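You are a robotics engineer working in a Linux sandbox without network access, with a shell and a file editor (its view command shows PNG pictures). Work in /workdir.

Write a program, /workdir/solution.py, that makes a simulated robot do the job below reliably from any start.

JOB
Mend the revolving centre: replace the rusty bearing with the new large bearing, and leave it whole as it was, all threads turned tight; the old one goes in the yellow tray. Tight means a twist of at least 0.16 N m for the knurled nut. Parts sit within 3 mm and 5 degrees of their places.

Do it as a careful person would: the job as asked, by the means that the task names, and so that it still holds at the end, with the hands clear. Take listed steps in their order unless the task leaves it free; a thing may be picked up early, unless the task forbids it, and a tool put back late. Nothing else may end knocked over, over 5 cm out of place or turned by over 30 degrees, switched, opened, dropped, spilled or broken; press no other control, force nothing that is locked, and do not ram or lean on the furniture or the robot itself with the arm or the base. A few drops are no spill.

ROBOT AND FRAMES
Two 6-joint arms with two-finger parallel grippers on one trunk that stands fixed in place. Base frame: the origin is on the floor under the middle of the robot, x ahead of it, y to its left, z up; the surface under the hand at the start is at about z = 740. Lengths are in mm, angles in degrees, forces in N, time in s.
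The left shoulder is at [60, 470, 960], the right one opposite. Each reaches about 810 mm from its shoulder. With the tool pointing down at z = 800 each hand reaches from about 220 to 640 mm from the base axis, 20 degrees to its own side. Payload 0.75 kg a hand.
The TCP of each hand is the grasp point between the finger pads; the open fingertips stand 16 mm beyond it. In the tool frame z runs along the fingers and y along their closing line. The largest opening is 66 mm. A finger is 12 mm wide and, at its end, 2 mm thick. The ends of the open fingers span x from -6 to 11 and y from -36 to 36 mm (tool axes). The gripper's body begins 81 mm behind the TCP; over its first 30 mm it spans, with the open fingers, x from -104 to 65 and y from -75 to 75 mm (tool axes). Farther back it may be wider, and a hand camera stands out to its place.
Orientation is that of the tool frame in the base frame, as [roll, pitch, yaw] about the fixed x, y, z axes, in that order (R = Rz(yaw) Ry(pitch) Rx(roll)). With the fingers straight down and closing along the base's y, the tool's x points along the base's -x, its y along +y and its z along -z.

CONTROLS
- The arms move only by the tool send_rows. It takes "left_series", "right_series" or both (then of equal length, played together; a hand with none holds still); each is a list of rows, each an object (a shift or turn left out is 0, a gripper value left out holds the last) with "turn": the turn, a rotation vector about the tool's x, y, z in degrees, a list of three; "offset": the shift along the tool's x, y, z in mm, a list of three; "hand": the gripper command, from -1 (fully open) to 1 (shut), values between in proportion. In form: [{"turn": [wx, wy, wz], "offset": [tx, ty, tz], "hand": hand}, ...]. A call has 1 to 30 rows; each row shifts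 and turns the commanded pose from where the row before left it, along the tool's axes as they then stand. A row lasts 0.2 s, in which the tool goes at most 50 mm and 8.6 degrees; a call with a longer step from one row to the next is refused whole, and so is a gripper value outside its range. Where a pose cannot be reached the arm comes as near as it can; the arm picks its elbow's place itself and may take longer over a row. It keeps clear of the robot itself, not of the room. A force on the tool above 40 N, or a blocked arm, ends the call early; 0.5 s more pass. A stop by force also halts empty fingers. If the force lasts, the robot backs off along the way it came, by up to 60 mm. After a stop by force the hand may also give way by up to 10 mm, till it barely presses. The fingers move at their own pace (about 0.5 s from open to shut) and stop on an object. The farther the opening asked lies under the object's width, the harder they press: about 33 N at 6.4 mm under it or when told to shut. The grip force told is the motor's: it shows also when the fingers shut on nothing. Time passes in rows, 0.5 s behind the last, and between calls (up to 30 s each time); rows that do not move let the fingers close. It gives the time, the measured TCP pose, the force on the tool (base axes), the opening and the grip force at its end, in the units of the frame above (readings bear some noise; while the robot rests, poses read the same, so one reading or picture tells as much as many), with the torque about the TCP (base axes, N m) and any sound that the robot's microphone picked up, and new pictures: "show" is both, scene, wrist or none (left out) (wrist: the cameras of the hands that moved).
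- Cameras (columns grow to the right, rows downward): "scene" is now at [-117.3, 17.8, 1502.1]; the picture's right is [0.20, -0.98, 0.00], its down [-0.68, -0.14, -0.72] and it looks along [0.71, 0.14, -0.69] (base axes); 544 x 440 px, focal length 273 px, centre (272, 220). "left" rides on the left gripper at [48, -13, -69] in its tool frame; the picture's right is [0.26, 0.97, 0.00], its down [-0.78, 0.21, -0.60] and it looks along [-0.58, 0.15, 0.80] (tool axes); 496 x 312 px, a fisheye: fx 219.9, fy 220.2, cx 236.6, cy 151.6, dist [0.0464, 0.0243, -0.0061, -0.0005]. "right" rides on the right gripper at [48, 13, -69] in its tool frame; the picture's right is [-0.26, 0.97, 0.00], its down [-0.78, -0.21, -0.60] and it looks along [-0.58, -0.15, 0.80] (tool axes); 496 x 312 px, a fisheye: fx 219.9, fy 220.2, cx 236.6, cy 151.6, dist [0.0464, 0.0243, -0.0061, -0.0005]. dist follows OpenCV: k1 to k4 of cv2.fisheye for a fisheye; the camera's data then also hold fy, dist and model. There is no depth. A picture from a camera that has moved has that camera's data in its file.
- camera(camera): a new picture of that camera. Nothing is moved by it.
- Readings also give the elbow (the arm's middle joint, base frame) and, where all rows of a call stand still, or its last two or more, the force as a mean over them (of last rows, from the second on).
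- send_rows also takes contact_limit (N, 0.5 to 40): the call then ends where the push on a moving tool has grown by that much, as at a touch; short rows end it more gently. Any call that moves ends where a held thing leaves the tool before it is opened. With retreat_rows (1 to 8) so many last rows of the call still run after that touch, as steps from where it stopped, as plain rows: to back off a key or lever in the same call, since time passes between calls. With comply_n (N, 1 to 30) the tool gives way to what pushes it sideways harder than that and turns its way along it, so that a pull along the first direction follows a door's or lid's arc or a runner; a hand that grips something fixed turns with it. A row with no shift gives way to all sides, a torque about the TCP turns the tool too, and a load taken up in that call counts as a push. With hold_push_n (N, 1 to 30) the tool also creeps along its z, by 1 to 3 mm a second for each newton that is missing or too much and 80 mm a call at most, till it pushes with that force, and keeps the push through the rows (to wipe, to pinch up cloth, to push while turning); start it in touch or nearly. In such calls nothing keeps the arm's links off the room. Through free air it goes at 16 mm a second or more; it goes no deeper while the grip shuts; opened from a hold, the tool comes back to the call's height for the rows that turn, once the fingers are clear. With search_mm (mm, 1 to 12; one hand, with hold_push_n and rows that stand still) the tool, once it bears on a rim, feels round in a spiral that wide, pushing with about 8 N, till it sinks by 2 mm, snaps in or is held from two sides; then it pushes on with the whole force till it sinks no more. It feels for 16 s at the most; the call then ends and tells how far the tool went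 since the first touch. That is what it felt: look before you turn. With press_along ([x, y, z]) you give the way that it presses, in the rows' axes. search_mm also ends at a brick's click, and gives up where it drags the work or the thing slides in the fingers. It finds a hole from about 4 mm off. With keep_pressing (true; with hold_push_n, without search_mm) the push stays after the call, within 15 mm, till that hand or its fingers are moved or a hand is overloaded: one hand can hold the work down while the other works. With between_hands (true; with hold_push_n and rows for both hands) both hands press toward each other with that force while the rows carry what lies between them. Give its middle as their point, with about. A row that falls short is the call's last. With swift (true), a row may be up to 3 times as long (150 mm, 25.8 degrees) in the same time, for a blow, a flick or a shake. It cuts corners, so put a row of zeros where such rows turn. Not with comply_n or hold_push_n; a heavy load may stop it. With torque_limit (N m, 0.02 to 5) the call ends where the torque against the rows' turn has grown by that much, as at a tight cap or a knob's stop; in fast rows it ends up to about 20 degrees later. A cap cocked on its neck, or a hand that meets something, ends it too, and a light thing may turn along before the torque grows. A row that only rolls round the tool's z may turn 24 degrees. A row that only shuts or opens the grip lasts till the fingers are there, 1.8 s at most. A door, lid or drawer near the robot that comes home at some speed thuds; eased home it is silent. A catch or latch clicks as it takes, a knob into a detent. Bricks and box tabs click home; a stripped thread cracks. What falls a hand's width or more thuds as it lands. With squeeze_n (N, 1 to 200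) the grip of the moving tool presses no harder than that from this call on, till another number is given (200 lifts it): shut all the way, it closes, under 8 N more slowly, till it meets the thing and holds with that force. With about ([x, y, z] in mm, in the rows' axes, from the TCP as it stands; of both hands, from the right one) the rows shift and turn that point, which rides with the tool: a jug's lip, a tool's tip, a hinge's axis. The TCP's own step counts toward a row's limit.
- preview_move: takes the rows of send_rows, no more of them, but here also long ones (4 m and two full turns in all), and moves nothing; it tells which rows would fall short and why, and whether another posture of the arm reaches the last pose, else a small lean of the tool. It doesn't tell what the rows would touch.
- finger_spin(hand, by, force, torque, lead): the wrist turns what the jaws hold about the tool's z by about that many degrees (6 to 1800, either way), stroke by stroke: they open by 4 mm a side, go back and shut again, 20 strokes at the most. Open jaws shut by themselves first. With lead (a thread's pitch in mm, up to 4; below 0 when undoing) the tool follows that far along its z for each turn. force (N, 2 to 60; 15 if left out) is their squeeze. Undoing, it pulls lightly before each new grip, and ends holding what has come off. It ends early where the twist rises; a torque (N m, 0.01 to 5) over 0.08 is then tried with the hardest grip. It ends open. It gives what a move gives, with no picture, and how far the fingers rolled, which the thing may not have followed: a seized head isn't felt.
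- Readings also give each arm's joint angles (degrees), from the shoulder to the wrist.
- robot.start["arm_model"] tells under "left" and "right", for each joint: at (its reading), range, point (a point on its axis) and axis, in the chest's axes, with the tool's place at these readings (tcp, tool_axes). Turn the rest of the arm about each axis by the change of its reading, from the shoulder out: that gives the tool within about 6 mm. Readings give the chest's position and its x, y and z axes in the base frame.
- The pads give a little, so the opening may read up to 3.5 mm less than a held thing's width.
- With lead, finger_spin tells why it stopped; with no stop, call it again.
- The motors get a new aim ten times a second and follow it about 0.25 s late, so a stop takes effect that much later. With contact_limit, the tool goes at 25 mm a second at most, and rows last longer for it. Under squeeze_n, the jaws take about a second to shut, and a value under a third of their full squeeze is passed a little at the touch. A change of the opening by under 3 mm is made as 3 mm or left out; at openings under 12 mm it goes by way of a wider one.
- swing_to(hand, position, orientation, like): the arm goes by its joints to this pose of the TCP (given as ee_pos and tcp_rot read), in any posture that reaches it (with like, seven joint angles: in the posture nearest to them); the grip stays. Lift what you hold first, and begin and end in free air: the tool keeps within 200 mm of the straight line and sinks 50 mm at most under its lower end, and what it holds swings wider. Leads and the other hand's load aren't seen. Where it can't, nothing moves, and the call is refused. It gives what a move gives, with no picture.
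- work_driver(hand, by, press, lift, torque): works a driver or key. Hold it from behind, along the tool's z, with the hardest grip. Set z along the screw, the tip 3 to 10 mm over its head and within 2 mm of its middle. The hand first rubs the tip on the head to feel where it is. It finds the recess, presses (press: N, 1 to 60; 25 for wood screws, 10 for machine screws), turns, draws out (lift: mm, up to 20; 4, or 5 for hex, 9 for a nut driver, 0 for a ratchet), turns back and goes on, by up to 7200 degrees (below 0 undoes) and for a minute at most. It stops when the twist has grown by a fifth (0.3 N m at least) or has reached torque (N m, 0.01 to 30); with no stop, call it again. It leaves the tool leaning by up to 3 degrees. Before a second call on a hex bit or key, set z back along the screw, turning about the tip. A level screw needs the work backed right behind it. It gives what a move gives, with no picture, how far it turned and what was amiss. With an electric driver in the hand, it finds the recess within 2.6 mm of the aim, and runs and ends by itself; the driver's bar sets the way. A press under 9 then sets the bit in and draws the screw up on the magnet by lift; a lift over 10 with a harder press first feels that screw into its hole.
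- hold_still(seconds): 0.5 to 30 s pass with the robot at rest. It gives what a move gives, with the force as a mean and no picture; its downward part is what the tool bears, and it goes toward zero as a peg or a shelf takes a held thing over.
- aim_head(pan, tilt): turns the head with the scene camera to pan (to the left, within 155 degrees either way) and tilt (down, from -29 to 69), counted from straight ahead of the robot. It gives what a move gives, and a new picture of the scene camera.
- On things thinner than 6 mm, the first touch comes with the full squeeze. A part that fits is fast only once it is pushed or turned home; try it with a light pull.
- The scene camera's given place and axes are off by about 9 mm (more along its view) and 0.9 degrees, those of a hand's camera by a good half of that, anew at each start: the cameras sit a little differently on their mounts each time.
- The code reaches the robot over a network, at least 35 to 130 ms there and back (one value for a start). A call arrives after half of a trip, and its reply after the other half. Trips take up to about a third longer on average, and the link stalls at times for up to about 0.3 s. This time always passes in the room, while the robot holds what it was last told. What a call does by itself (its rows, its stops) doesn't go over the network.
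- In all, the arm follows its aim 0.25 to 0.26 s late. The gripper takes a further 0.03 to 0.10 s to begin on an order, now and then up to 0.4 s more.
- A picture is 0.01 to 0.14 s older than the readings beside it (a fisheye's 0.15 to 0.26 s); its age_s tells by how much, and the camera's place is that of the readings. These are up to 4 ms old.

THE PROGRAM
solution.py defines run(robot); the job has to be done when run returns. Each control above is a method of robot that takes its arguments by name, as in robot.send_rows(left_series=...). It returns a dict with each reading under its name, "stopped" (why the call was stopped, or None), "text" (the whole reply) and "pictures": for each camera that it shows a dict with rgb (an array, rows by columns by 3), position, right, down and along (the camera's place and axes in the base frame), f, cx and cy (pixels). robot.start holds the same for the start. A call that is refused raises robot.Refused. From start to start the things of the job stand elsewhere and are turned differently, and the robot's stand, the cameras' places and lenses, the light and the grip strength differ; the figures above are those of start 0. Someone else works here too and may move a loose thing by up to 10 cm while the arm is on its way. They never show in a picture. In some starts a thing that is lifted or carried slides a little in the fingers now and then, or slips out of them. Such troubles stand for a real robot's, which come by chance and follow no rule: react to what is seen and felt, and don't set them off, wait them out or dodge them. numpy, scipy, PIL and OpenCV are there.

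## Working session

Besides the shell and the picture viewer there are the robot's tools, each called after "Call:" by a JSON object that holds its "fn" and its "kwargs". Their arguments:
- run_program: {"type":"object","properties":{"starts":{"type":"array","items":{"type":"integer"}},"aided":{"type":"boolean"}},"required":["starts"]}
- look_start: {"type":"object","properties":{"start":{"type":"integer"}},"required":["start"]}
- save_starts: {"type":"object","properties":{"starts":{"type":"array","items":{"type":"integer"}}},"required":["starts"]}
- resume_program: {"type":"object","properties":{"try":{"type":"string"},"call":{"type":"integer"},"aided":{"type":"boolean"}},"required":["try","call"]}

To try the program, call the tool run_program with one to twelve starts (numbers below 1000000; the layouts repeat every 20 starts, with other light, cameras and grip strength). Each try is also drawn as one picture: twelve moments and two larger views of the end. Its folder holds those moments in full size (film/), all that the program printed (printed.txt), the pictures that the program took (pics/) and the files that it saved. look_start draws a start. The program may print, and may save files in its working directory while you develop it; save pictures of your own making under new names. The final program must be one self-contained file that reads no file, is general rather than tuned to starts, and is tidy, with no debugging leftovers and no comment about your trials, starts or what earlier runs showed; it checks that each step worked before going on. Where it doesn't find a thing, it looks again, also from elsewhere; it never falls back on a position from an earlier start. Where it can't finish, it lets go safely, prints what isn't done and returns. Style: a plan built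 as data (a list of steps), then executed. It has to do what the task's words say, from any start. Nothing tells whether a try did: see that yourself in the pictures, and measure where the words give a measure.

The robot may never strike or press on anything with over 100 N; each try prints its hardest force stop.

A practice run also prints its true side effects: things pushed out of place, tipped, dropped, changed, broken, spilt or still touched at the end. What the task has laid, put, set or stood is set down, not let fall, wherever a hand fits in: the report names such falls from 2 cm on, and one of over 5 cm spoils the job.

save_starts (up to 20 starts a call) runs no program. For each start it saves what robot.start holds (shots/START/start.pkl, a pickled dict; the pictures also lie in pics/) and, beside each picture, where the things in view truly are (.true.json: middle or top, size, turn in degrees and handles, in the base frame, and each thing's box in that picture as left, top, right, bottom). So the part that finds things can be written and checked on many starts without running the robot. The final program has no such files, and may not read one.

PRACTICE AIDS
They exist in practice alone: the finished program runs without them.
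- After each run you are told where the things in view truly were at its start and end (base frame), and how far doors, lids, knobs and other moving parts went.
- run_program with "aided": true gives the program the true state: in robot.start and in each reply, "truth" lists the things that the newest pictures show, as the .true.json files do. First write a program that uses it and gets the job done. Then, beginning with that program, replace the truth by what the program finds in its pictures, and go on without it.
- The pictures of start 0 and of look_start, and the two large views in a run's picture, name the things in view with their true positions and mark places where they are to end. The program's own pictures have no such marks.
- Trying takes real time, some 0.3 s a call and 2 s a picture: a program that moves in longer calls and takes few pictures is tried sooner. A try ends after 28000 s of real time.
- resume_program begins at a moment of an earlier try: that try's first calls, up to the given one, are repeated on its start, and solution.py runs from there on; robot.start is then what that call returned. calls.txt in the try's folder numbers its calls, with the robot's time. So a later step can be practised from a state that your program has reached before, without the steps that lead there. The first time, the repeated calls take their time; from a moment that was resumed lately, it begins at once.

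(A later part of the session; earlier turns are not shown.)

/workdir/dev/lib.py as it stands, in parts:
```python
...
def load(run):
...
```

Call:
{"fn": "run_program", "kwargs": {"starts": [324,325,326,327,328,329,330,331,349,356,360,362], "aided": false}}

```text
start 324: the program ran to its end; ended at 1044 s after 556 calls; force stops 0; side effects: none; picture: runs/039_start324/film.png
truly, at the start (base frame, mm): large bearing middle [364.0, 157.0, 745.0], turned -43.0 degrees; cone head middle [430.0, 140.0, 829.0], turned -90.0 degrees; flanged collar middle [430.0, 140.0, 852.0], turned -90.0 degrees; knurled nut middle [430.0, 140.0, 871.0], turned -90.0 degrees; scrap tray top [374.0, -47.0, 744.0], turned -109.0 degrees; yellow tray middle [374.0, -47.0, 752.0], turned -109.0 degrees
truly, at the end (base frame, mm): cone head middle [430.0, 140.0, 830.0], turned -97.0 degrees; flanged collar middle [430.0, 140.0, 853.0], turned -93.0 degrees; knurled nut middle [430.0, 140.0, 871.0], turned 153.0 degrees; rusty bearing middle [379.0, -46.0, 749.0], turned -126.0 degrees; scrap tray top [375.0, -46.0, 744.0], turned -109.0 degrees

start 325: the program ran to its end; ended at 1085 s after 576 calls; force stops 0; side effects: none; picture: runs/039_start325/film.png
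truly, at the start (base frame, mm): large bearing middle [542.0, 17.0, 745.0], turned 157.0 degrees; cone head middle [480.0, 90.0, 829.0], turned -90.0 degrees; flanged collar middle [480.0, 90.0, 852.0], turned -90.0 degrees; knurled nut middle [480.0, 90.0, 871.0], turned -90.0 degrees; scrap tray top [333.0, -101.0, 744.0], turned 20.0 degrees; yellow tray middle [333.0, -101.0, 752.0], turned 20.0 degrees; leaflet middle [697.0, 1.0, 873.0], turned -90.0 degrees
truly, at the end (base frame, mm): cone head middle [480.0, 90.0, 830.0], turned -90.0 degrees; flanged collar middle [480.0, 90.0, 853.0], turned -90.0 degrees; knurled nut middle [480.0, 90.0, 871.0], turned 26.0 degrees; rusty bearing middle [334.0, -97.0, 749.0], turned -117.0 degrees; scrap tray top [333.0, -100.0, 744.0], turned 20.0 degrees

start 326: the program ran to its end; ended at 1059 s after 553 calls; force stops 0; side effects: none; picture: runs/039_start326/film.png
truly, at the start (base frame, mm): large bearing middle [373.0, 86.0, 745.0], turned -1.0 degrees; cone head middle [480.0, 90.0, 829.0], turned -90.0 degrees; flanged collar middle [480.0, 90.0, 852.0], turned -90.0 degrees; knurled nut middle [480.0, 90.0, 871.0], turned -90.0 degrees; scrap tray top [494.0, -94.0, 744.0], turned -102.0 degrees; yellow tray middle [494.0, -94.0, 752.0], turned -102.0 degrees
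truly, at the end (base frame, mm): cone head middle [480.0, 90.0, 830.0], turned -89.0 degrees; flanged collar middle [480.0, 90.0, 853.0], turned -90.0 degrees; knurled nut middle [480.0, 90.0, 871.0], turned -160.0 degrees; rusty bearing middle [497.0, -89.0, 749.0], turned -133.0 degrees; scrap tray top [495.0, -93.0, 744.0], turned -102.0 degrees

start 327: the program ran to its end; ended at 1098 s after 575 calls; force stops 0; side effects: none; picture: runs/039_start327/film.png
truly, at the start (base frame, mm): large bearing middle [392.0, 117.0, 745.0], turned -49.0 degrees; cone head middle [480.0, 90.0, 829.0], turned -90.0 degrees; flanged collar middle [480.0, 90.0, 852.0], turned -90.0 degrees; knurled nut middle [480.0, 90.0, 871.0], turned -90.0 degrees; scrap tray top [367.0, -184.0, 744.0], turned -119.0 degrees; yellow tray middle [367.0, -184.0, 752.0], turned -119.0 degrees
truly, at the end (base frame, mm): cone head middle [480.0, 90.0, 830.0], turned -93.0 degrees; flanged collar middle [480.0, 90.0, 853.0], turned -92.0 degrees; knurled nut middle [480.0, 90.0, 871.0], turned 133.0 degrees; rusty bearing middle [369.0, -181.0, 749.0], turned -125.0 degrees; scrap tray top [368.0, -184.0, 744.0], turned -119.0 degrees; yellow tray middle [368.0, -184.0, 752.0], turned -119.0 degrees

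start 328: the program ran to its end; ended at 1097 s after 587 calls; force stops 0; side effects: none; picture: runs/039_start328/film.png
truly, at the start (base frame, mm): large bearing middle [438.0, 102.0, 745.0], turned -23.0 degrees; cone head middle [430.0, 190.0, 829.0], turned -90.0 degrees; flanged collar middle [430.0, 190.0, 852.0], turned -90.0 degrees; knurled nut middle [430.0, 190.0, 871.0], turned -90.0 degrees; scrap tray top [409.0, -144.0, 744.0], turned -55.0 degrees; yellow tray middle [409.0, -144.0, 752.0], turned -55.0 degrees
truly, at the end (base frame, mm): 
fasten: the knurled nut has left the fingers

start 329: the program ran to its end; ended at 1487 s after 788 calls; force stops 0; side effects: none; picture: runs/039_start329/film.png
truly, at the start (base frame, mm): large bearing middle [354.0, -43.0, 745.0], turned -97.0 degrees; cone head middle [430.0, -10.0, 829.0], turned -90.0 degrees; flanged collar middle [430.0, -10.0, 852.0], turned -90.0 degrees; knurled nut middle [430.0, -10.0, 871.0], turned -90.0 degrees; scrap tray top [341.0, -328.0, 744.0], turned -106.0 degrees; yellow tray middle [341.0, -328.0, 752.0], turned -106.0 degrees; leaflet middle [745.0, -37.0, 873.0], turned -73.0 degrees
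truly, at the end (base frame, mm): large bearing middle [430.0, -10.0, 813.0], turned -29.0 degrees; cone head middle [430.0, -10.0, 830.0], turned -94.0 degrees; flanged collar middle [430.0, -10.0, 853.0], turned -29.0 degrees; knurled nut middle [430.0, -10.0, 871.0], turned 139.0 degrees; rusty bearing middle [343.0, -327.0, 749.0], turned 127.0 degrees; scrap tray top [341.0, -328.0, 744.0], turned -106.0 degrees; yellow tray middle [341.0, -328.0, 752.0], turned -106.0 degrees
remove: the flanged collar has left the fingers
recover: the flanged collar has left the fingers
mount: the cone head has left the fingers
mount: the flanged collar has left the fingers

start 330: the program ran to its end; ended at 1044 s after 561 calls; force stops 0; side effects: none; picture: runs/039_start330/film.png
truly, at the start (base frame, mm): large bearing middle [400.0, 28.0, 745.0], turned -73.0 degrees; cone head middle [430.0, 140.0, 829.0], turned -90.0 degrees; flanged collar middle [430.0, 140.0, 852.0], turned -90.0 degrees; knurled nut middle [430.0, 140.0, 871.0], turned -90.0 degrees; scrap tray top [445.0, -140.0, 744.0], turned -68.0 degrees; yellow tray middle [445.0, -140.0, 752.0], turned -68.0 degrees; leaflet middle [643.0, 29.0, 873.0], turned -89.0 degrees
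truly, at the end (base frame, mm): cone head middle [431.0, 140.0, 830.0], turned -90.0 degrees; flanged collar middle [430.0, 140.0, 853.0], turned -90.0 degrees; knurled nut middle [430.0, 140.0, 871.0], turned 152.0 degrees; rusty bearing middle [449.0, -135.0, 749.0], turned -138.0 degrees; scrap tray top [446.0, -140.0, 744.0], turned -68.0 degrees; yellow tray middle [446.0, -140.0, 752.0], turned -68.0 degrees

start 331: the program ran to its end; ended at 1164 s after 615 calls; force stops 0; side effects: none; picture: runs/039_start331/film.png
truly, at the start (base frame, mm): large bearing middle [444.0, -50.0, 745.0], turned 169.0 degrees; cone head middle [430.0, 40.0, 829.0], turned -90.0 degrees; flanged collar middle [430.0, 40.0, 852.0], turned -90.0 degrees; knurled nut middle [430.0, 40.0, 871.0], turned -90.0 degrees; scrap tray top [554.0, -212.0, 744.0], turned -119.0 degrees; yellow tray middle [554.0, -212.0, 752.0], turned -119.0 degrees; leaflet middle [645.0, 128.0, 873.0], turned -94.0 degrees
truly, at the end (base frame, mm): cone head middle [430.0, 40.0, 830.0], turned -89.0 degrees; flanged collar middle [430.0, 40.0, 853.0], turned -90.0 degrees; knurled nut middle [430.0, 40.0, 871.0], turned 22.0 degrees; rusty bearing middle [559.0, -214.0, 749.0], turned 136.0 degrees; scrap tray top [558.0, -216.0, 744.0], turned -119.0 degrees; yellow tray middle [558.0, -216.0, 752.0], turned -119.0 degrees
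discard: the rusty bearing is no longer where it was

start 349: the program ran to its end; ended at 1102 s after 574 calls; force stops 0; side effects: none; picture: runs/039_start349/film.png
truly, at the start (base frame, mm): large bearing middle [354.0, -43.0, 745.0], turned -97.0 degrees; cone head middle [430.0, -10.0, 829.0], turned -90.0 degrees; flanged collar middle [430.0, -10.0, 852.0], turned -90.0 degrees; knurled nut middle [430.0, -10.0, 871.0], turned -90.0 degrees; scrap tray top [340.0, -328.0, 744.0], turned -106.0 degrees; yellow tray middle [340.0, -328.0, 752.0], turned -106.0 degrees; leaflet middle [745.0, -37.0, 873.0], turned -73.0 degrees
truly, at the end (base frame, mm): large bearing middle [430.0, -10.0, 813.0], turned -29.0 degrees; cone head middle [430.0, -9.0, 830.0], turned -91.0 degrees; flanged collar middle [430.0, -10.0, 853.0], turned -91.0 degrees; knurled nut middle [430.0, -10.0, 871.0], turned 139.0 degrees; rusty bearing middle [344.0, -324.0, 749.0], turned 119.0 degrees; scrap tray top [340.0, -328.0, 744.0], turned -106.0 degrees; yellow tray middle [340.0, -328.0, 752.0], turned -106.0 degrees
mount: the brass spacer is no longer where it was

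start 356: the program ran to its end; ended at 1027 s after 555 calls; force stops 0; side effects: none; picture: runs/039_start356/film.png
truly, at the start (base frame, mm): large bearing middle [425.0, 185.0, 745.0], turned 48.0 degrees; cone head middle [530.0, 140.0, 829.0], turned -90.0 degrees; flanged collar middle [530.0, 140.0, 852.0], turned -90.0 degrees; knurled nut middle [530.0, 140.0, 871.0], turned -90.0 degrees; scrap tray top [628.0, -110.0, 744.0], turned -99.0 degrees; yellow tray middle [628.0, -110.0, 752.0], turned -99.0 degrees
truly, at the end (base frame, mm): cone head middle [530.0, 140.0, 830.0], turned -91.0 degrees; flanged collar middle [530.0, 140.0, 853.0], turned -91.0 degrees; knurled nut middle [530.0, 140.0, 871.0], turned -10.0 degrees; rusty bearing middle [630.0, -106.0, 749.0], turned -142.0 degrees; scrap tray top [629.0, -109.0, 744.0], turned -99.0 degrees

start 360: the program ran to its end; ended at 1248 s after 669 calls; force stops 0; side effects: none; picture: runs/039_start360/film.png
truly, at the start (base frame, mm): large bearing middle [541.0, 14.0, 745.0], turned 93.0 degrees; cone head middle [530.0, 140.0, 829.0], turned -90.0 degrees; flanged collar middle [530.0, 140.0, 852.0], turned -90.0 degrees; knurled nut middle [530.0, 140.0, 871.0], turned -90.0 degrees; scrap tray top [451.0, -113.0, 744.0], turned -55.0 degrees; yellow tray middle [451.0, -113.0, 752.0], turned -55.0 degrees
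truly, at the end (base frame, mm): large bearing middle [530.0, 140.0, 813.0], turned 43.0 degrees; small bearing middle [406.0, 268.0, 744.0], turned -86.0 degrees; cone head middle [405.0, 125.0, 764.0], turned -101.0 degrees; flanged collar middle [469.0, 254.0, 751.0], turned -83.0 degrees; knurled nut middle [422.0, 206.0, 747.0], turned -7.0 degrees; rusty bearing middle [453.0, -111.0, 749.0], turned -131.0 degrees; scrap tray top [452.0, -113.0, 744.0], turned -55.0 degrees
remove: the cone head has left the fingers
remove: the brass spacer has left the fingers
recover: the brass spacer has left the fingers
recover: the brass spacer is no longer where it was
mount: the brass spacer is no longer where it was
mount: the brass spacer is no longer where it was
mount: the brass spacer is no longer where it was
mount: the brass spacer is no longer where it was
mount: no hand gets at the fallen brass spacer
mount: no hand gets at the fallen brass spacer
mount: no hand gets at the fallen brass spacer
mount: no hand gets at the fallen brass spacer
not done: put back the brass spacer; put back the small bearing; put back the cone head; put back the flanged collar; screw the knurled nut tight

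start 362: the program ran to its end; ended at 1460 s after 768 calls; force stops 1, the hardest at 42 N; side effects: none; picture: runs/039_start362/film.png
truly, at the start (base frame, mm): large bearing middle [568.0, 30.0, 745.0], turned -21.0 degrees; cone head middle [480.0, 90.0, 829.0], turned -90.0 degrees; knurled nut middle [480.0, 90.0, 871.0], turned -90.0 degrees; scrap tray top [342.0, 26.0, 744.0], turned -27.0 degrees; yellow tray middle [342.0, 26.0, 752.0], turned -27.0 degrees
truly, at the end (base frame, mm): cone head middle [480.0, 90.0, 830.0], turned 150.0 degrees; flanged collar middle [480.0, 90.0, 853.0], turned -92.0 degrees; knurled nut middle [480.0, 90.0, 871.0], turned 135.0 degrees; rusty bearing middle [344.0, 27.0, 749.0], turned -105.0 degrees; scrap tray top [342.0, 25.0, 744.0], turned -27.0 degrees
mount: the brass spacer has left the fingers
mount: the cone head has left the fingers
recover: the arm was stopped: stopped in row 2 (left hand): the force on the tool passed its limit at 42 N (the readings are from after the stop); the commanded pose is now the measured one
mount: the cone head is no longer where it was
fasten: the knurled nut is no longer where it was
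```

View /workdir/runs/039_start328/film.png

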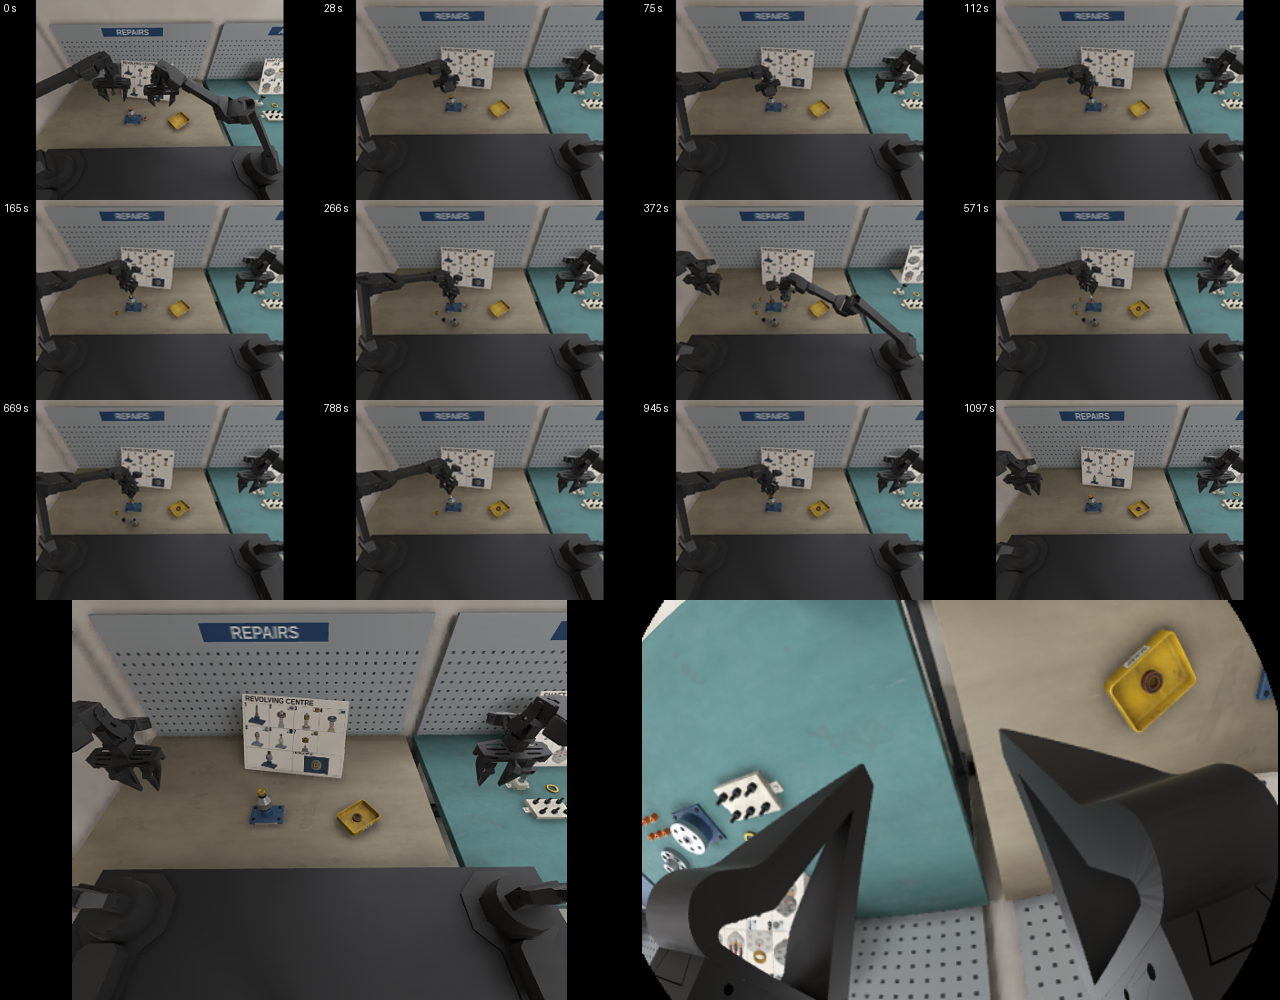

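View /workdir/runs/039_start360/film.png

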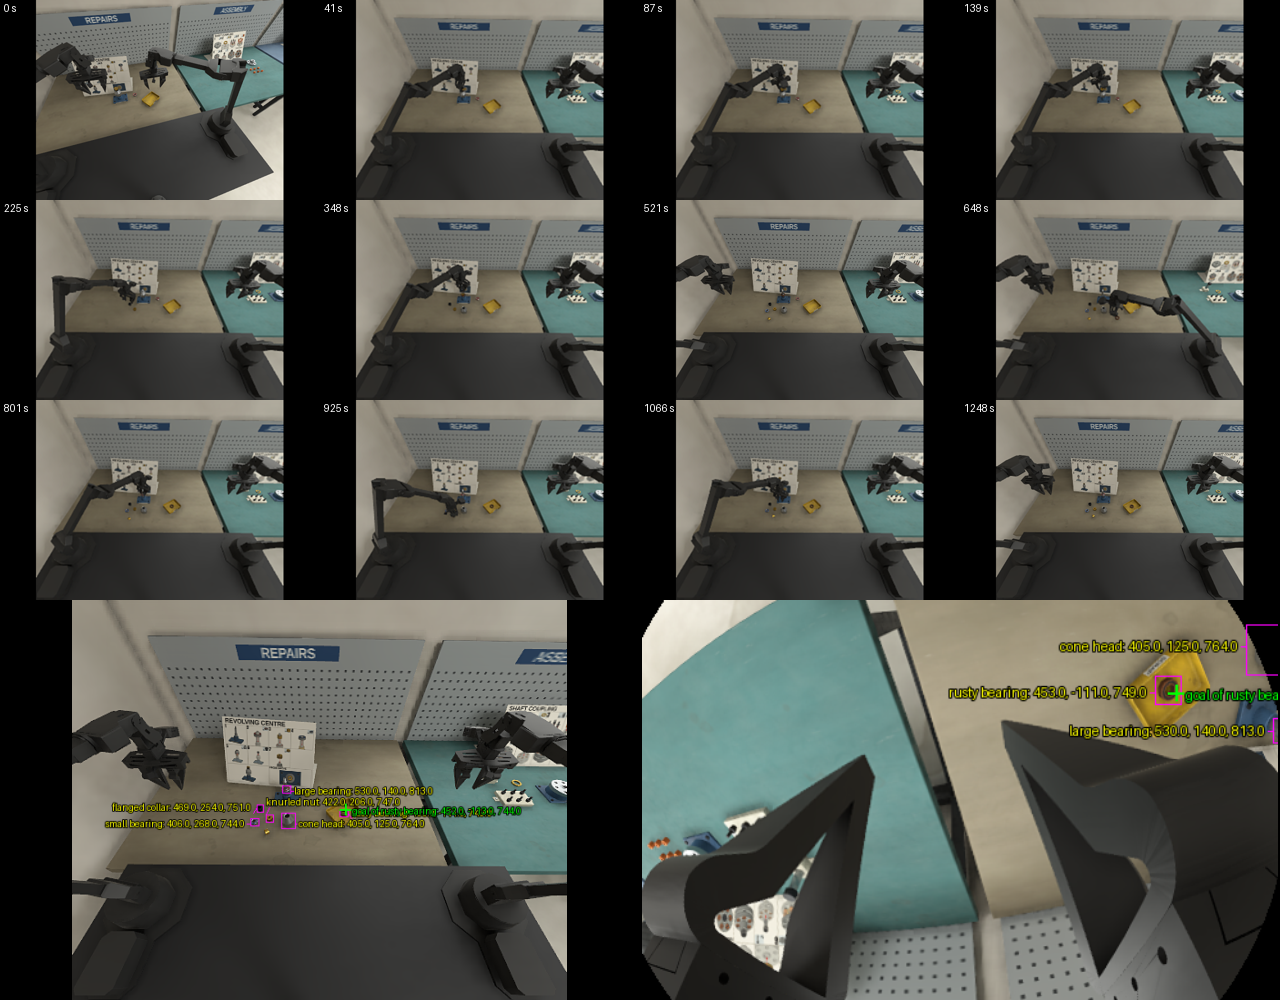

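```bash
cd /workdir; ls runs/039_start360/pics | wc -l; ls runs/039_start360/pics | tail -50 | tr '\n' ' '
```

```text
280
644_left.json 644_left.png 647_left.json 647_left.png 652_left.json 652_left.png 654_scene.json 654_scene.png 657_left.json 657_left.png 660_left.json 660_left.png 663_left.json 663_left.png 666_left.json 666_left.png 671_left.json 671_left.png 673_scene.json 673_scene.png 676_left.json 676_left.png 679_left.json 679_left.png 682_left.json 682_left.png 685_left.json 685_left.png 690_left.json 690_left.png 692_scene.json 692_scene.png 695_left.json 695_left.png 698_left.json 698_left.png 701_left.json 701_left.png 704_left.json 704_left.png 707_left.json 707_left.png 710_left.json 710_left.png 713_left.json 713_left.png 717_right.json 717_right.png 720_right.json 720_right.png 
```

```bash
cd /workdir; cat dev/mont.py; ls runs/039_start360/pics | grep png | tr '\n' ' ' | sed 's/.png//g; s/_left//g'; grep -v send_rows runs/039_start360/calls.txt | awk '$2>430 && $2<560' | tr '\n' ';'
```

```text
import sys
from PIL import Image, ImageDraw
def mont(files,out,cols=2,scale=1.0,rot=0,crop=None):
    ims=[]
    for f in files:
        m=Image.open(f).convert('RGB')
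        if crop: m=m.crop(crop)
        if rot: m=m.rotate(rot,expand=True)
        m=m.resize((int(m.width*scale),int(m.height*scale)),Image.BICUBIC)
        ImageDraw.Draw(m).text((4,4),'/'.join(f.split('/')[-3::2]),fill=(255,255,0))
        ims.append(m)
    w=max(m.width for m in ims);h=max(m.height for m in ims)
    rows=(len(ims)+cols-1)//cols
    W=Image.new('RGB',(w*cols,h*rows))
    for i,m in enumerate(ims): W.paste(m,((i%cols)*w,(i//cols)*h))
    W.save(out)
if __name__=='__main__':
    import argparse
    a=argparse.ArgumentParser();a.add_argument('files',nargs='+');a.add_argument('-o',default='/workdir/pics/m.png');a.add_argument('-c',type=int,default=2);a.add_argument('-s',type=float,default=1);a.add_argument('-r',type=int,default=0);a.add_argument('--crop',type=int,nargs=4)
    a=a.parse_args();mont(a.files,a.o,a.c,a.s,a.r,a.crop)
000 000_right 000_scene 003_scene 004_scene 009 014 019 024 032 042 055 065 075 085 099 108 119 129 138 141 152 164 167 176 196 200 215 219 227 241 244 253 272 274_scene 277 282 293 296 305 307_scene 310 314 328 330_scene 333 336 340 348_right 352_right 356_right 359_right 365 380 383 394_right 398_right 406_right 409_right 418_right 422 426 433 437 444 448 457 478 481 483_scene 486 489 493 498 500_scene 503 506 510 515 517_scene 520 523 527 531 540 543 552 554_scene 557 561 566 568_scene 571 574 577 580 584 589 591_scene 594 597 600 603 606 609 612 615 619 622 626 629 632 635 638 641 644 647 652 654_scene 657 660 663 666 671 673_scene 676 679 682 685 690 692_scene 695 698 701 704 707 710 713 717_right 720_right 236 430.1 s camera;241 442.6 s camera;251 463.5 s camera;254 466.9 s camera;262 478.1 s camera;264 483.8 s camera;267 489.1 s camera;271 496.5 s camera;281 513.2 s swing_to;284 516.0 s camera;286 521.3 s camera;289 526.5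 s camera;292 530.4 s camera;296 538.9 s camera;303 556.2 s camera;
```

```bash
cd /workdir; cat dev/bench.py
```

```text
# ---------------------------------------------------------------- colours seen from above

# Colours relative to the table's: log of red over blue, of green over both, and of brightness.
TABLE = (0.0, 0.0, 0.0)
STEEL = (-0.27, -0.05, 0.12)
SHINE = (-0.12, -0.09, 0.18)
BRASS = (0.75, 0.23, 0.03)
BLACK = (-0.26, -0.06, -0.8)
RUST = (0.39, -0.07, -0.52)
DARK_SEAL = (-0.05, -0.07, -0.78)
RED_SEAL = (0.43, -0.31, -0.13)
BLUE_SEAL = (-1.0, -0.09, -0.18)
BLUE_PAINT = (-0.74, -0.02, -0.55)
HOLE = (-0.08, 0.0, -1.12)
WIDE_BRASS_HOLE = (0.45, 0.08, -1.15)
NARROW_BRASS_HOLE = (0.97, 0.25, -1.15)
COLOUR_SPREAD = (0.33, 0.17, 0.55)


class PlanView:
    """A square of a level plane as a picture shows it, in colours relative to the table's."""

    def __init__(self, picture, camera, middle, half, level, cell, screens=()):
        self.cell = cell
        self.grid = np.asarray(middle[:2]) + self.offsets(half)
        points = apply(inverse(camera), np.dstack([self.grid, np.full(self.grid.shape[:2], level)]))
        pixels = picture.project(points)
        self.seen = picture.inside(pixels) & (points[..., 2] > 0)
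        for shape, place in screens:
            back = inverse(place)
            hidden = shape.hides(apply(back, points[::3, ::3].reshape(-1, 3)), back[:3, 3], 2.0)
            hidden = hidden.reshape(points[::3, ::3].shape[:2]).astype(np.uint8)
            self.seen &= cv2.resize(hidden, self.seen.shape, interpolation=cv2.INTER_NEAREST) == 0
        red, green, blue = np.log(np.moveaxis(picture.sample(pixels), -1, 0) + 8)
        self.tone = np.dstack([red - blue, green - (red + blue) / 2, (red + green + blue) / 3])
        table = self.seen & (np.abs(self.tone - [0.3, 0.055, 4.5]) < [0.3, 0.05, 0.7]).all(-1)
        if table.any():
            self.tone -= np.median(self.tone[table], 0)
        self.tone[..., 2] = np.maximum(self.tone[..., 2], -1.2)

    def offsets(self, half):
        steps = self.cell * np.arange(-int(half / self.cell), int(half / self.cell) + 1)
        return np.dstack(np.meshgrid(steps, steps, indexing="ij"))

    def unlike(self, colour):
        off = (((self.tone - colour) / COLOUR_SPREAD) ** 2).sum(-1)
        return np.where(self.seen, off / (1 + off), 0.6).astype(np.float32)

    def wooden(self):
        return self.unlike(TABLE) < 0.3

    def yellow(self):
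        return (self.tone[..., 0] > 0.35) & (self.tone[..., 1] > 0.12)

    def within(self, reach, place):
        return np.linalg.norm(self.grid - place, axis=-1) < reach

    def misfit(self, patches):
        """For each cell, how badly a pattern of (mask, colour) patches fits there, from 0 to 1."""
        return sum(cv2.filter2D(self.unlike(colour), -1, mask / mask.sum(), borderType=cv2.BORDER_REPLICATE)
                   for mask, colour in patches) / len(patches)

    def best(self, misfit):
        index = np.unravel_index(misfit.argmin(), misfit.shape)
        return float(misfit[index]), self.grid[index]

    def rings(self, paint):
        """Misfit of concentric (from, to, colour) rings."""
        off = np.linalg.norm(self.offsets(paint[-1][1]), axis=-1)
        return self.misfit([((off >= low) & (off <= high), colour) for low, high, colour in paint])

    def middle_misfit(self, paint):
        """Misfit of what shows of concentric rings round the middle."""
        off = np.linalg.norm(self.grid - self.grid.mean((0, 1)), axis=-1)
        cells = [self.unlike(colour)[self.seen & (off >= low) & (off <= high)] for low, high, colour in paint]
        return np.r_[0.6, np.concatenate(cells)].mean()

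    def plate(self, angles):
        """Misfit and frame of the blue plate with bare table round it, turned by one of the angles."""
        results = []
        for angle in angles:
            x, y = np.moveaxis(self.offsets(100) @ turn([0, 0, angle])[:2, :2], -1, 0)
            out = np.maximum(np.abs(x) - Plate.HALF[0], np.abs(y) - Plate.HALF[1])
            patches = [(out < 0, BLUE_PAINT), ((out > 0) & (out < 14), TABLE)]
            results.append((*self.best(self.misfit(patches)), angle))
        misfit, place, angle = min(results, key=lambda result: result[0])
        return misfit, level_frame(place, 0, angle)

    def blob(self, mask):
        """The places of the largest connected piece of a mask."""
        count, labels = cv2.connectedComponents((mask & self.seen).astype(np.uint8))
        if count < 2:
            return np.zeros((0, 2))
        return self.grid[labels == 1 + np.bincount(labels.ravel())[1:].argmax()]

    def tray(self):
        """Frame of the yellow tray if all of it shows, else None."""
        places = self.blob(self.yellow())
        if len(places) * self.cell ** 2 < 7000:
            return None
        middle, size, angle = cv2.minAreaRect(places.astype(np.float32))
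        if np.abs(np.sort(size) - np.sort(2 * TRAY_HALF) - 8).max() > 30:
            return None
        return level_frame(middle, 0, angle + 90 * (size[1] > size[0]))

    def leaflet(self):
        """Frame at the middle of the leaflet's foot with x pointing behind it, or None."""
        places = self.blob((self.tone[..., 0] < -0.06) & (self.tone[..., 2] > 0.1))
        if len(places) * self.cell ** 2 < 10000:
            return None
        feet = []
        for angle in range(-44, 45, 2):
            local = places @ turn([0, 0, angle])[:2, :2]
            front = np.sort(local[:, 0])[10]
            along = local[local[:, 0] < front + 16, 1]
            feet.append((len(along), angle, [front, (along.min() + along.max()) / 2, 0]))
        _, angle, foot = max(feet)
        return level_frame(turn([0, 0, angle]) @ foot, 0, angle)


def level_frame(place, height, heading=0.0):
    return pose([place[0], place[1], height], turn([0, 0, heading]))


# ---------------------------------------------------------------- the things of the job

class Part:
    """A ring of the centre.

    seat is the height of its foot on the spindle, entry a height just over its first close fit,
    tips the height of the fingertips over its foot, paint the colours of its top,
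    and crisp the least share of its edges that shows in a picture.
    """

    def __init__(self, name, profile, bore, rings, seat, entry, tips, paint, weight=0.0, crisp=0.45):
        self.name, self.seat, self.entry, self.tips = name, seat, entry, tips
        self.weight, self.crisp = weight, crisp
        self.shape = Turned(profile, bore, rings)
        self.outline = Turned(profile, outlined=False)
        self.radius, self.height = self.shape.radius, self.shape.height
        self.paint = paint + [(self.radius + 3, self.radius + 9, TABLE)]
        self.top = [ring for ring in paint if bore < ring[0] < profile[-1][0]]
        self.patch = [(0, max(7, 0.45 * self.height), self.top[0][2])]
        widest = [height for radius, height in profile if radius == self.radius]
        self.waist = np.mean(widest)
        self.lying = {90.0, 90 - np.degrees(np.arctan2(self.radius - profile[0][0], widest[0])),
                      90 + np.degrees(np.arctan2(self.radius - profile[-1][0], self.height - widest[-1]))}
        self.reversible = profile[0][0] == profile[-1][0]

    def resting(self, tilt):
        """Its frame when it rests over the origin, its axis tilted towards x."""
        axes = turn([0, tilt, 0])
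        centre = -((self.shape.profile - [0, self.height / 2]) @ axes[2, ::2]).min()
        return pose(centre * UP, axes) @ pose(-self.height / 2 * UP)


def bearing(name, radius, height, bore, seal, seat, colours):
    radii = (bore, *seal, radius)
    rings = [(r, height) for r in radii] + [(bore, 0.3), (radius, 0.3)]
    paint = [(0, bore - 1.5, HOLE)] + [(a + 0.4, b - 0.4, c) for a, b, c in zip(radii, radii[1:], colours)]
    return Part(name, [(radius, 0), (radius, height)], bore, rings, seat, 125, 1, paint)


RUSTY = bearing("rusty bearing", 17.5, 10, 8.6, (11.4, 15.1), 68, (RUST, DARK_SEAL, RUST))
LARGE = bearing("large bearing", 17.5, 10, 8.6, (11.4, 15.1), 68, (SHINE, RED_SEAL, SHINE))
SMALL = bearing("small bearing", 16, 9, 7.6, (10.1, 13.9), 92.6, (STEEL, BLUE_SEAL, STEEL))
SPACER = Part("brass spacer", [(11.5, 0), (11.5, 15)], 7.6, [(11.5, 0.3), (11.5, 15), (7.6, 15), (7.6, 0.3)],
              seat=77.8, entry=125, tips=3.5, paint=[(0, 6.5, WIDE_BRASS_HOLE), (8.2, 11, BRASS), (12.5, 14, TABLE)])
CONE = Part("cone head", [(27.1, 0), (27.1, 25.8), (14.3, 48)], 10.5,
            [(27.1, 0), (27.1, 25.8), (14.3, 48), (10.5, 48)], seat=65, entry=107, tips=10,
            paint=[(0, 6, HOLE), (6, 9.5, HOLE), (11, 14, STEEL), (16, 22, TABLE)], weight=4.3, crisp=0.3)
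COLLAR = Part("flanged collar", [(10, 0), (10, 12), (13.5, 12), (13.5, 22)], 7.6,
              [(7.6, 0), (10, 0.3), (13.5, 12), (13.5, 22), (7.6, 22)],
              seat=101.5, entry=125, tips=14, paint=[(0, 6.5, HOLE), (8.2, 10.5, BLACK), (10.5, 13, BLACK)])
NUT = Part("knurled nut", [(13.85, 0), (13.85, 14)], 5.2, [(13.85, 0.5), (13.85, 14), (5.2, 14)],
           seat=123.5, entry=141, tips=2, paint=[(0, 4.2, NARROW_BRASS_HOLE), (5.8, 8, BRASS), (11, 13.2, BRASS)])

BEARINGS = (RUSTY, LARGE, SMALL)

SPINDLE_TOP, THREAD_START = 138.0, 133.0
SPINDLE = Turned([(20, 11), (20, 46), (12, 46), (12, 68), (8.5, 68), (8.5, 92), (7.5, 93), (7.5, 119),
                  (5, 121), (5, SPINDLE_TOP)], outlined=False)
TRAY_HALF, TRAY_FLOOR, TRAY_RIM = np.array([65.0, 50.0]), 4.0, 25.0
TABLE_HEIGHT = 740.0


class Bench:
    """What stands where, in a frame with the base's axes on the table under the spindle.

    stack holds the heights of the parts on the spindle, places the spots of those on the table.
    """

    def __init__(self, picture):
        camera = shifted(picture.frame, -TABLE_HEIGHT * UP)
        misfit, plate = PlanView(picture, camera, (480, 0), 420, 9, 4).plate(range(-90, 90, 10))
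        if misfit > 0.4:
            raise Trouble("the stand is not in sight")
        self.scores = [misfit]  #D
        angles = turn_of(plate[:3, :3])[2] + np.arange(-8, 9, 2)
        plate = PlanView(picture, camera, plate[:2, 3], 120, 9, 2).plate(angles)[1]
        self.frame = pose(plate[:3, 3] + TABLE_HEIGHT * UP)
        self.plate = pose(axes=plate[:3, :3])
        self.trunk = TRUNK_FRONT - self.frame[0, 3]
        self.tray = self.overview(picture, 18, 3).tray()
        if self.tray is None:
            raise Trouble("the tray is not in sight")
        view = self.overview(picture, 0, 4)
        self.leaflet = view.leaflet()
        bare = cv2.medianBlur((view.unlike(TABLE) < 0.5).astype(np.uint8), 3)
        self.grid, self.tone = view.grid, view.tone
        self.room = view.cell * cv2.distanceTransform(np.pad(bare, 1), cv2.DIST_L2, 5)[1:-1, 1:-1]
        self.stack = {part: part.seat for part in (RUSTY, SPACER, SMALL, CONE, COLLAR, NUT)}
        self.places = {}
        redness = cv2.GaussianBlur(view.tone[..., 1], (0, 0), 1.5)
        aside = (cv2.dilate(self.room, np.ones((25, 25))) < 20) | (self.heights(self.grid, 5) > 0)
        self.places[LARGE] = view.best(redness + aside)[1]
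        self.scores += [view.best(redness + aside)[0], view.best(redness + aside + (np.linalg.norm(self.grid - self.places[LARGE], axis=-1) < 40))[0]]  #D

    def overview(self, picture, level, cell):
        return PlanView(picture, inverse(self.frame) @ picture.frame, [420, 0] - self.frame[:2, 3], 552, level, cell)

    def changes(self, picture, lost):
        """Places where a picture from the head differs from the first, each with the doubt that a lost part is why."""
        view, eye = self.overview(picture, 0, 4), picture.frame[:3, 3] - self.frame[:3, 3]
        change = np.linalg.norm((view.tone - self.tone) / COLOUR_SPREAD, axis=-1) * view.seen
        change = cv2.GaussianBlur(change, (0, 0), 1.5)
        peaks = (change == cv2.dilate(change, np.ones((11, 11)))) & (change > 0.45)
        peaks &= self.heights(self.grid, 0, self.places) < 30
        points = np.c_[self.grid[peaks], np.zeros(peaks.sum())]
        known = [(CONE.outline, height * UP) for height in (65, 95)]
        known += [(part.outline, np.r_[place, 0]) for part, place in self.places.items() if part is not lost]
        explained = np.any([shape.hides(points - spot, eye - spot, 6) for shape, spot in known], 0)
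        explained |= self.in_tray(points[:, :2], 25) & (lost is not RUSTY)
        say('    changes', *['%s%.1f%s' % (p[:2], c, 'e' * e) for p, c, e in zip(points, change[peaks].tolist(), explained.tolist())])  #D
        return list(zip(points[:, :2], 2.5 * explained - np.minimum(change[peaks], 1.5)))

    def in_tray(self, places, margin):
        return np.all(np.abs((places - self.tray[:2, 3]) @ self.tray[:2, :2]) < TRAY_HALF + margin, -1)

    def heights(self, places, margin, skip=()):
        """Height of what stands within margin of each of the places."""
        off = np.linalg.norm(places, axis=-1) - margin
        on_plate = np.abs(places @ self.plate[:2, :2])
        bolts = np.linalg.norm(on_plate - Plate.BOLT, axis=-1) - margin
        found = [Plate.TOP * np.all(on_plate - margin < Plate.HALF, -1), 15.0 * (bolts < 7), 68.0 * (off < 20),
                 SPINDLE_TOP * (off < 8), (TRUNK_TOP - TABLE_HEIGHT) * (places[..., 0] < self.trunk + margin)]
        found += [(foot + part.height) * (off < part.radius) for part, foot in self.stack.items()]
        found += [part.height * (np.linalg.norm(places - place, axis=-1) < part.radius + margin)
                  for part, place in self.places.items() if part not in skip]
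        if "tray" not in skip:
            inside = self.in_tray(places, -6 - margin)
            found.append(np.where(inside, TRAY_FLOOR, TRAY_RIM) * self.in_tray(places, margin))
        if self.leaflet is not None:
            behind, along = np.moveaxis((places - self.leaflet[:2, 3]) @ self.leaflet[:2, :2], -1, 0)
            found.append(np.clip(1.8 * (behind + margin + 8), 0, 270) * (np.abs(along) < 225 + margin))
        return np.max(found, 0)

    def clears(self, points, beside, above, skip=()):
        heights = self.heights(points[..., :2], beside, skip)
        return bool(np.all((heights <= TRAY_FLOOR) | (points[..., 2] > heights + above)))

    def block(self, place):
        """Notes that something unknown stands at a place."""
        self.room = np.minimum(self.room, np.linalg.norm(self.grid - place, axis=-1) - 20)

    def free_places(self, part, shoulder, other):
        """Bare spots with room for the part and the fingers.

        Those between stand and shoulder come first, those that the other shoulder's arm may need later.
        """
        places = self.grid[::4, ::4][self.room[::4, ::4] > part.radius + 30]
        places = places[self.heights(places, part.radius + 38, [part]) == 0]
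        places = places[np.linalg.norm(places, axis=1) > 125]
        shared = np.linalg.norm(places - other[:2], axis=1) < 620
        return places[np.argsort(np.linalg.norm(places - 0.2 * shoulder[:2], axis=1) + 120 * shared)]
```

```bash
cd /workdir; P=runs/039_start360/pics; python3 dev/mont.py $P/253_left.png $P/272_left.png $P/277_left.png $P/282_left.png $P/293_left.png $P/296_left.png $P/305_left.png $P/310_left.png $P/314_left.png $P/328_left.png $P/333_left.png $P/336_left.png $P/340_left.png $P/481_left.png $P/486_left.png $P/489_left.png -c 4 -s 0.75 -o pics/m360.png
python3 - <<'E'
import json,glob,numpy as np
np.set_printoptions(precision=0,suppress=True)
for f in sorted(glob.glob('/workdir/runs/039_start360/pics/*_left.json')):
    n=int(f.split('/')[-1][:3])
    if 250<n<342 or 478<n<600:
        d=json.load(open(f));p=np.array(d['position']);a=np.array(d['along'])
        print(n,p-[530,140,740],end='; ')
E
```

```text
253 [-44.  20. 252.]; 272 [-172.   79.  153.]; 277 [-180.   68.  153.]; 282 [-109.   17.  116.]; 293 [-193.   71.  147.]; 296 [-208.   99.  114.]; 305 [-202.   96.  150.]; 310 [-198.   83.  151.]; 314 [-172.   45.  127.]; 328 [-196.   56.  151.]; 333 [-220.  125.  152.]; 336 [-237.  107.  151.]; 340 [-224.   96.  126.]; 481 [-239.   98.  154.]; 486 [-218.  125.  153.]; 489 [-236.  106.  151.]; 493 [-225.   94.  127.]; 498 [-240.   97.  153.]; 503 [-220.  125.  153.]; 506 [-237.  106.  151.]; 510 [-224.   94.  127.]; 515 [-240.   97.  153.]; 520 [-31. -72. 131.]; 523 [-30. -88. 123.]; 527 [-226.   99.  153.]; 531 [-243.  115.  118.]; 540 [-194.   72.  148.]; 543 [-208.   98.  113.]; 552 [-203.   97.  149.]; 557 [-198.   87.  151.]; 561 [-148.   69.  127.]; 566 [-214.   70.  150.]; 571 [-191.   99.  151.]; 574 [-39. -82. 126.]; 577 [ -31.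 -122.  132.]; 580 [-204.   96.  152.]; 584 [-148.   69.  127.]; 589 [-212.   84.  150.]; 594 [-131.   68.  150.]; 597 [-148.  150.  148.]; 
```

View /workdir/pics/m360.png

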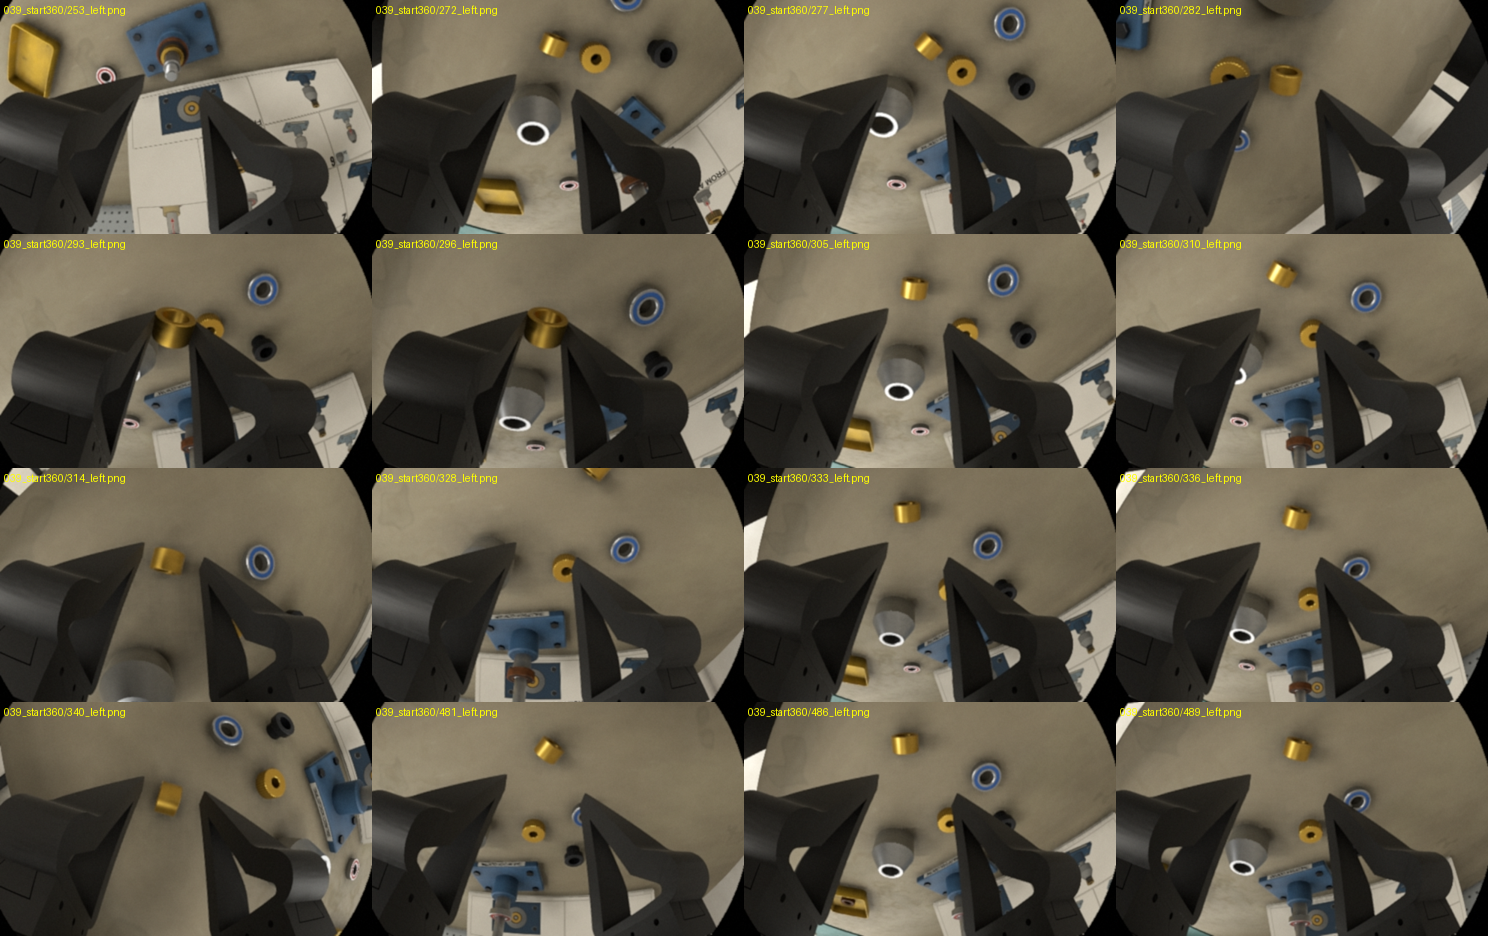

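```bash
cd /workdir; P=runs/039_start360/pics; python3 dev/mont.py $(for n in 493 510 527 531 540 543 552 557 561 566 580 584 589 647 666 685; do echo $P/${n}_left.png; done) -c 4 -s 0.75 -o pics/m360b.png
```

```text
(no output)
```

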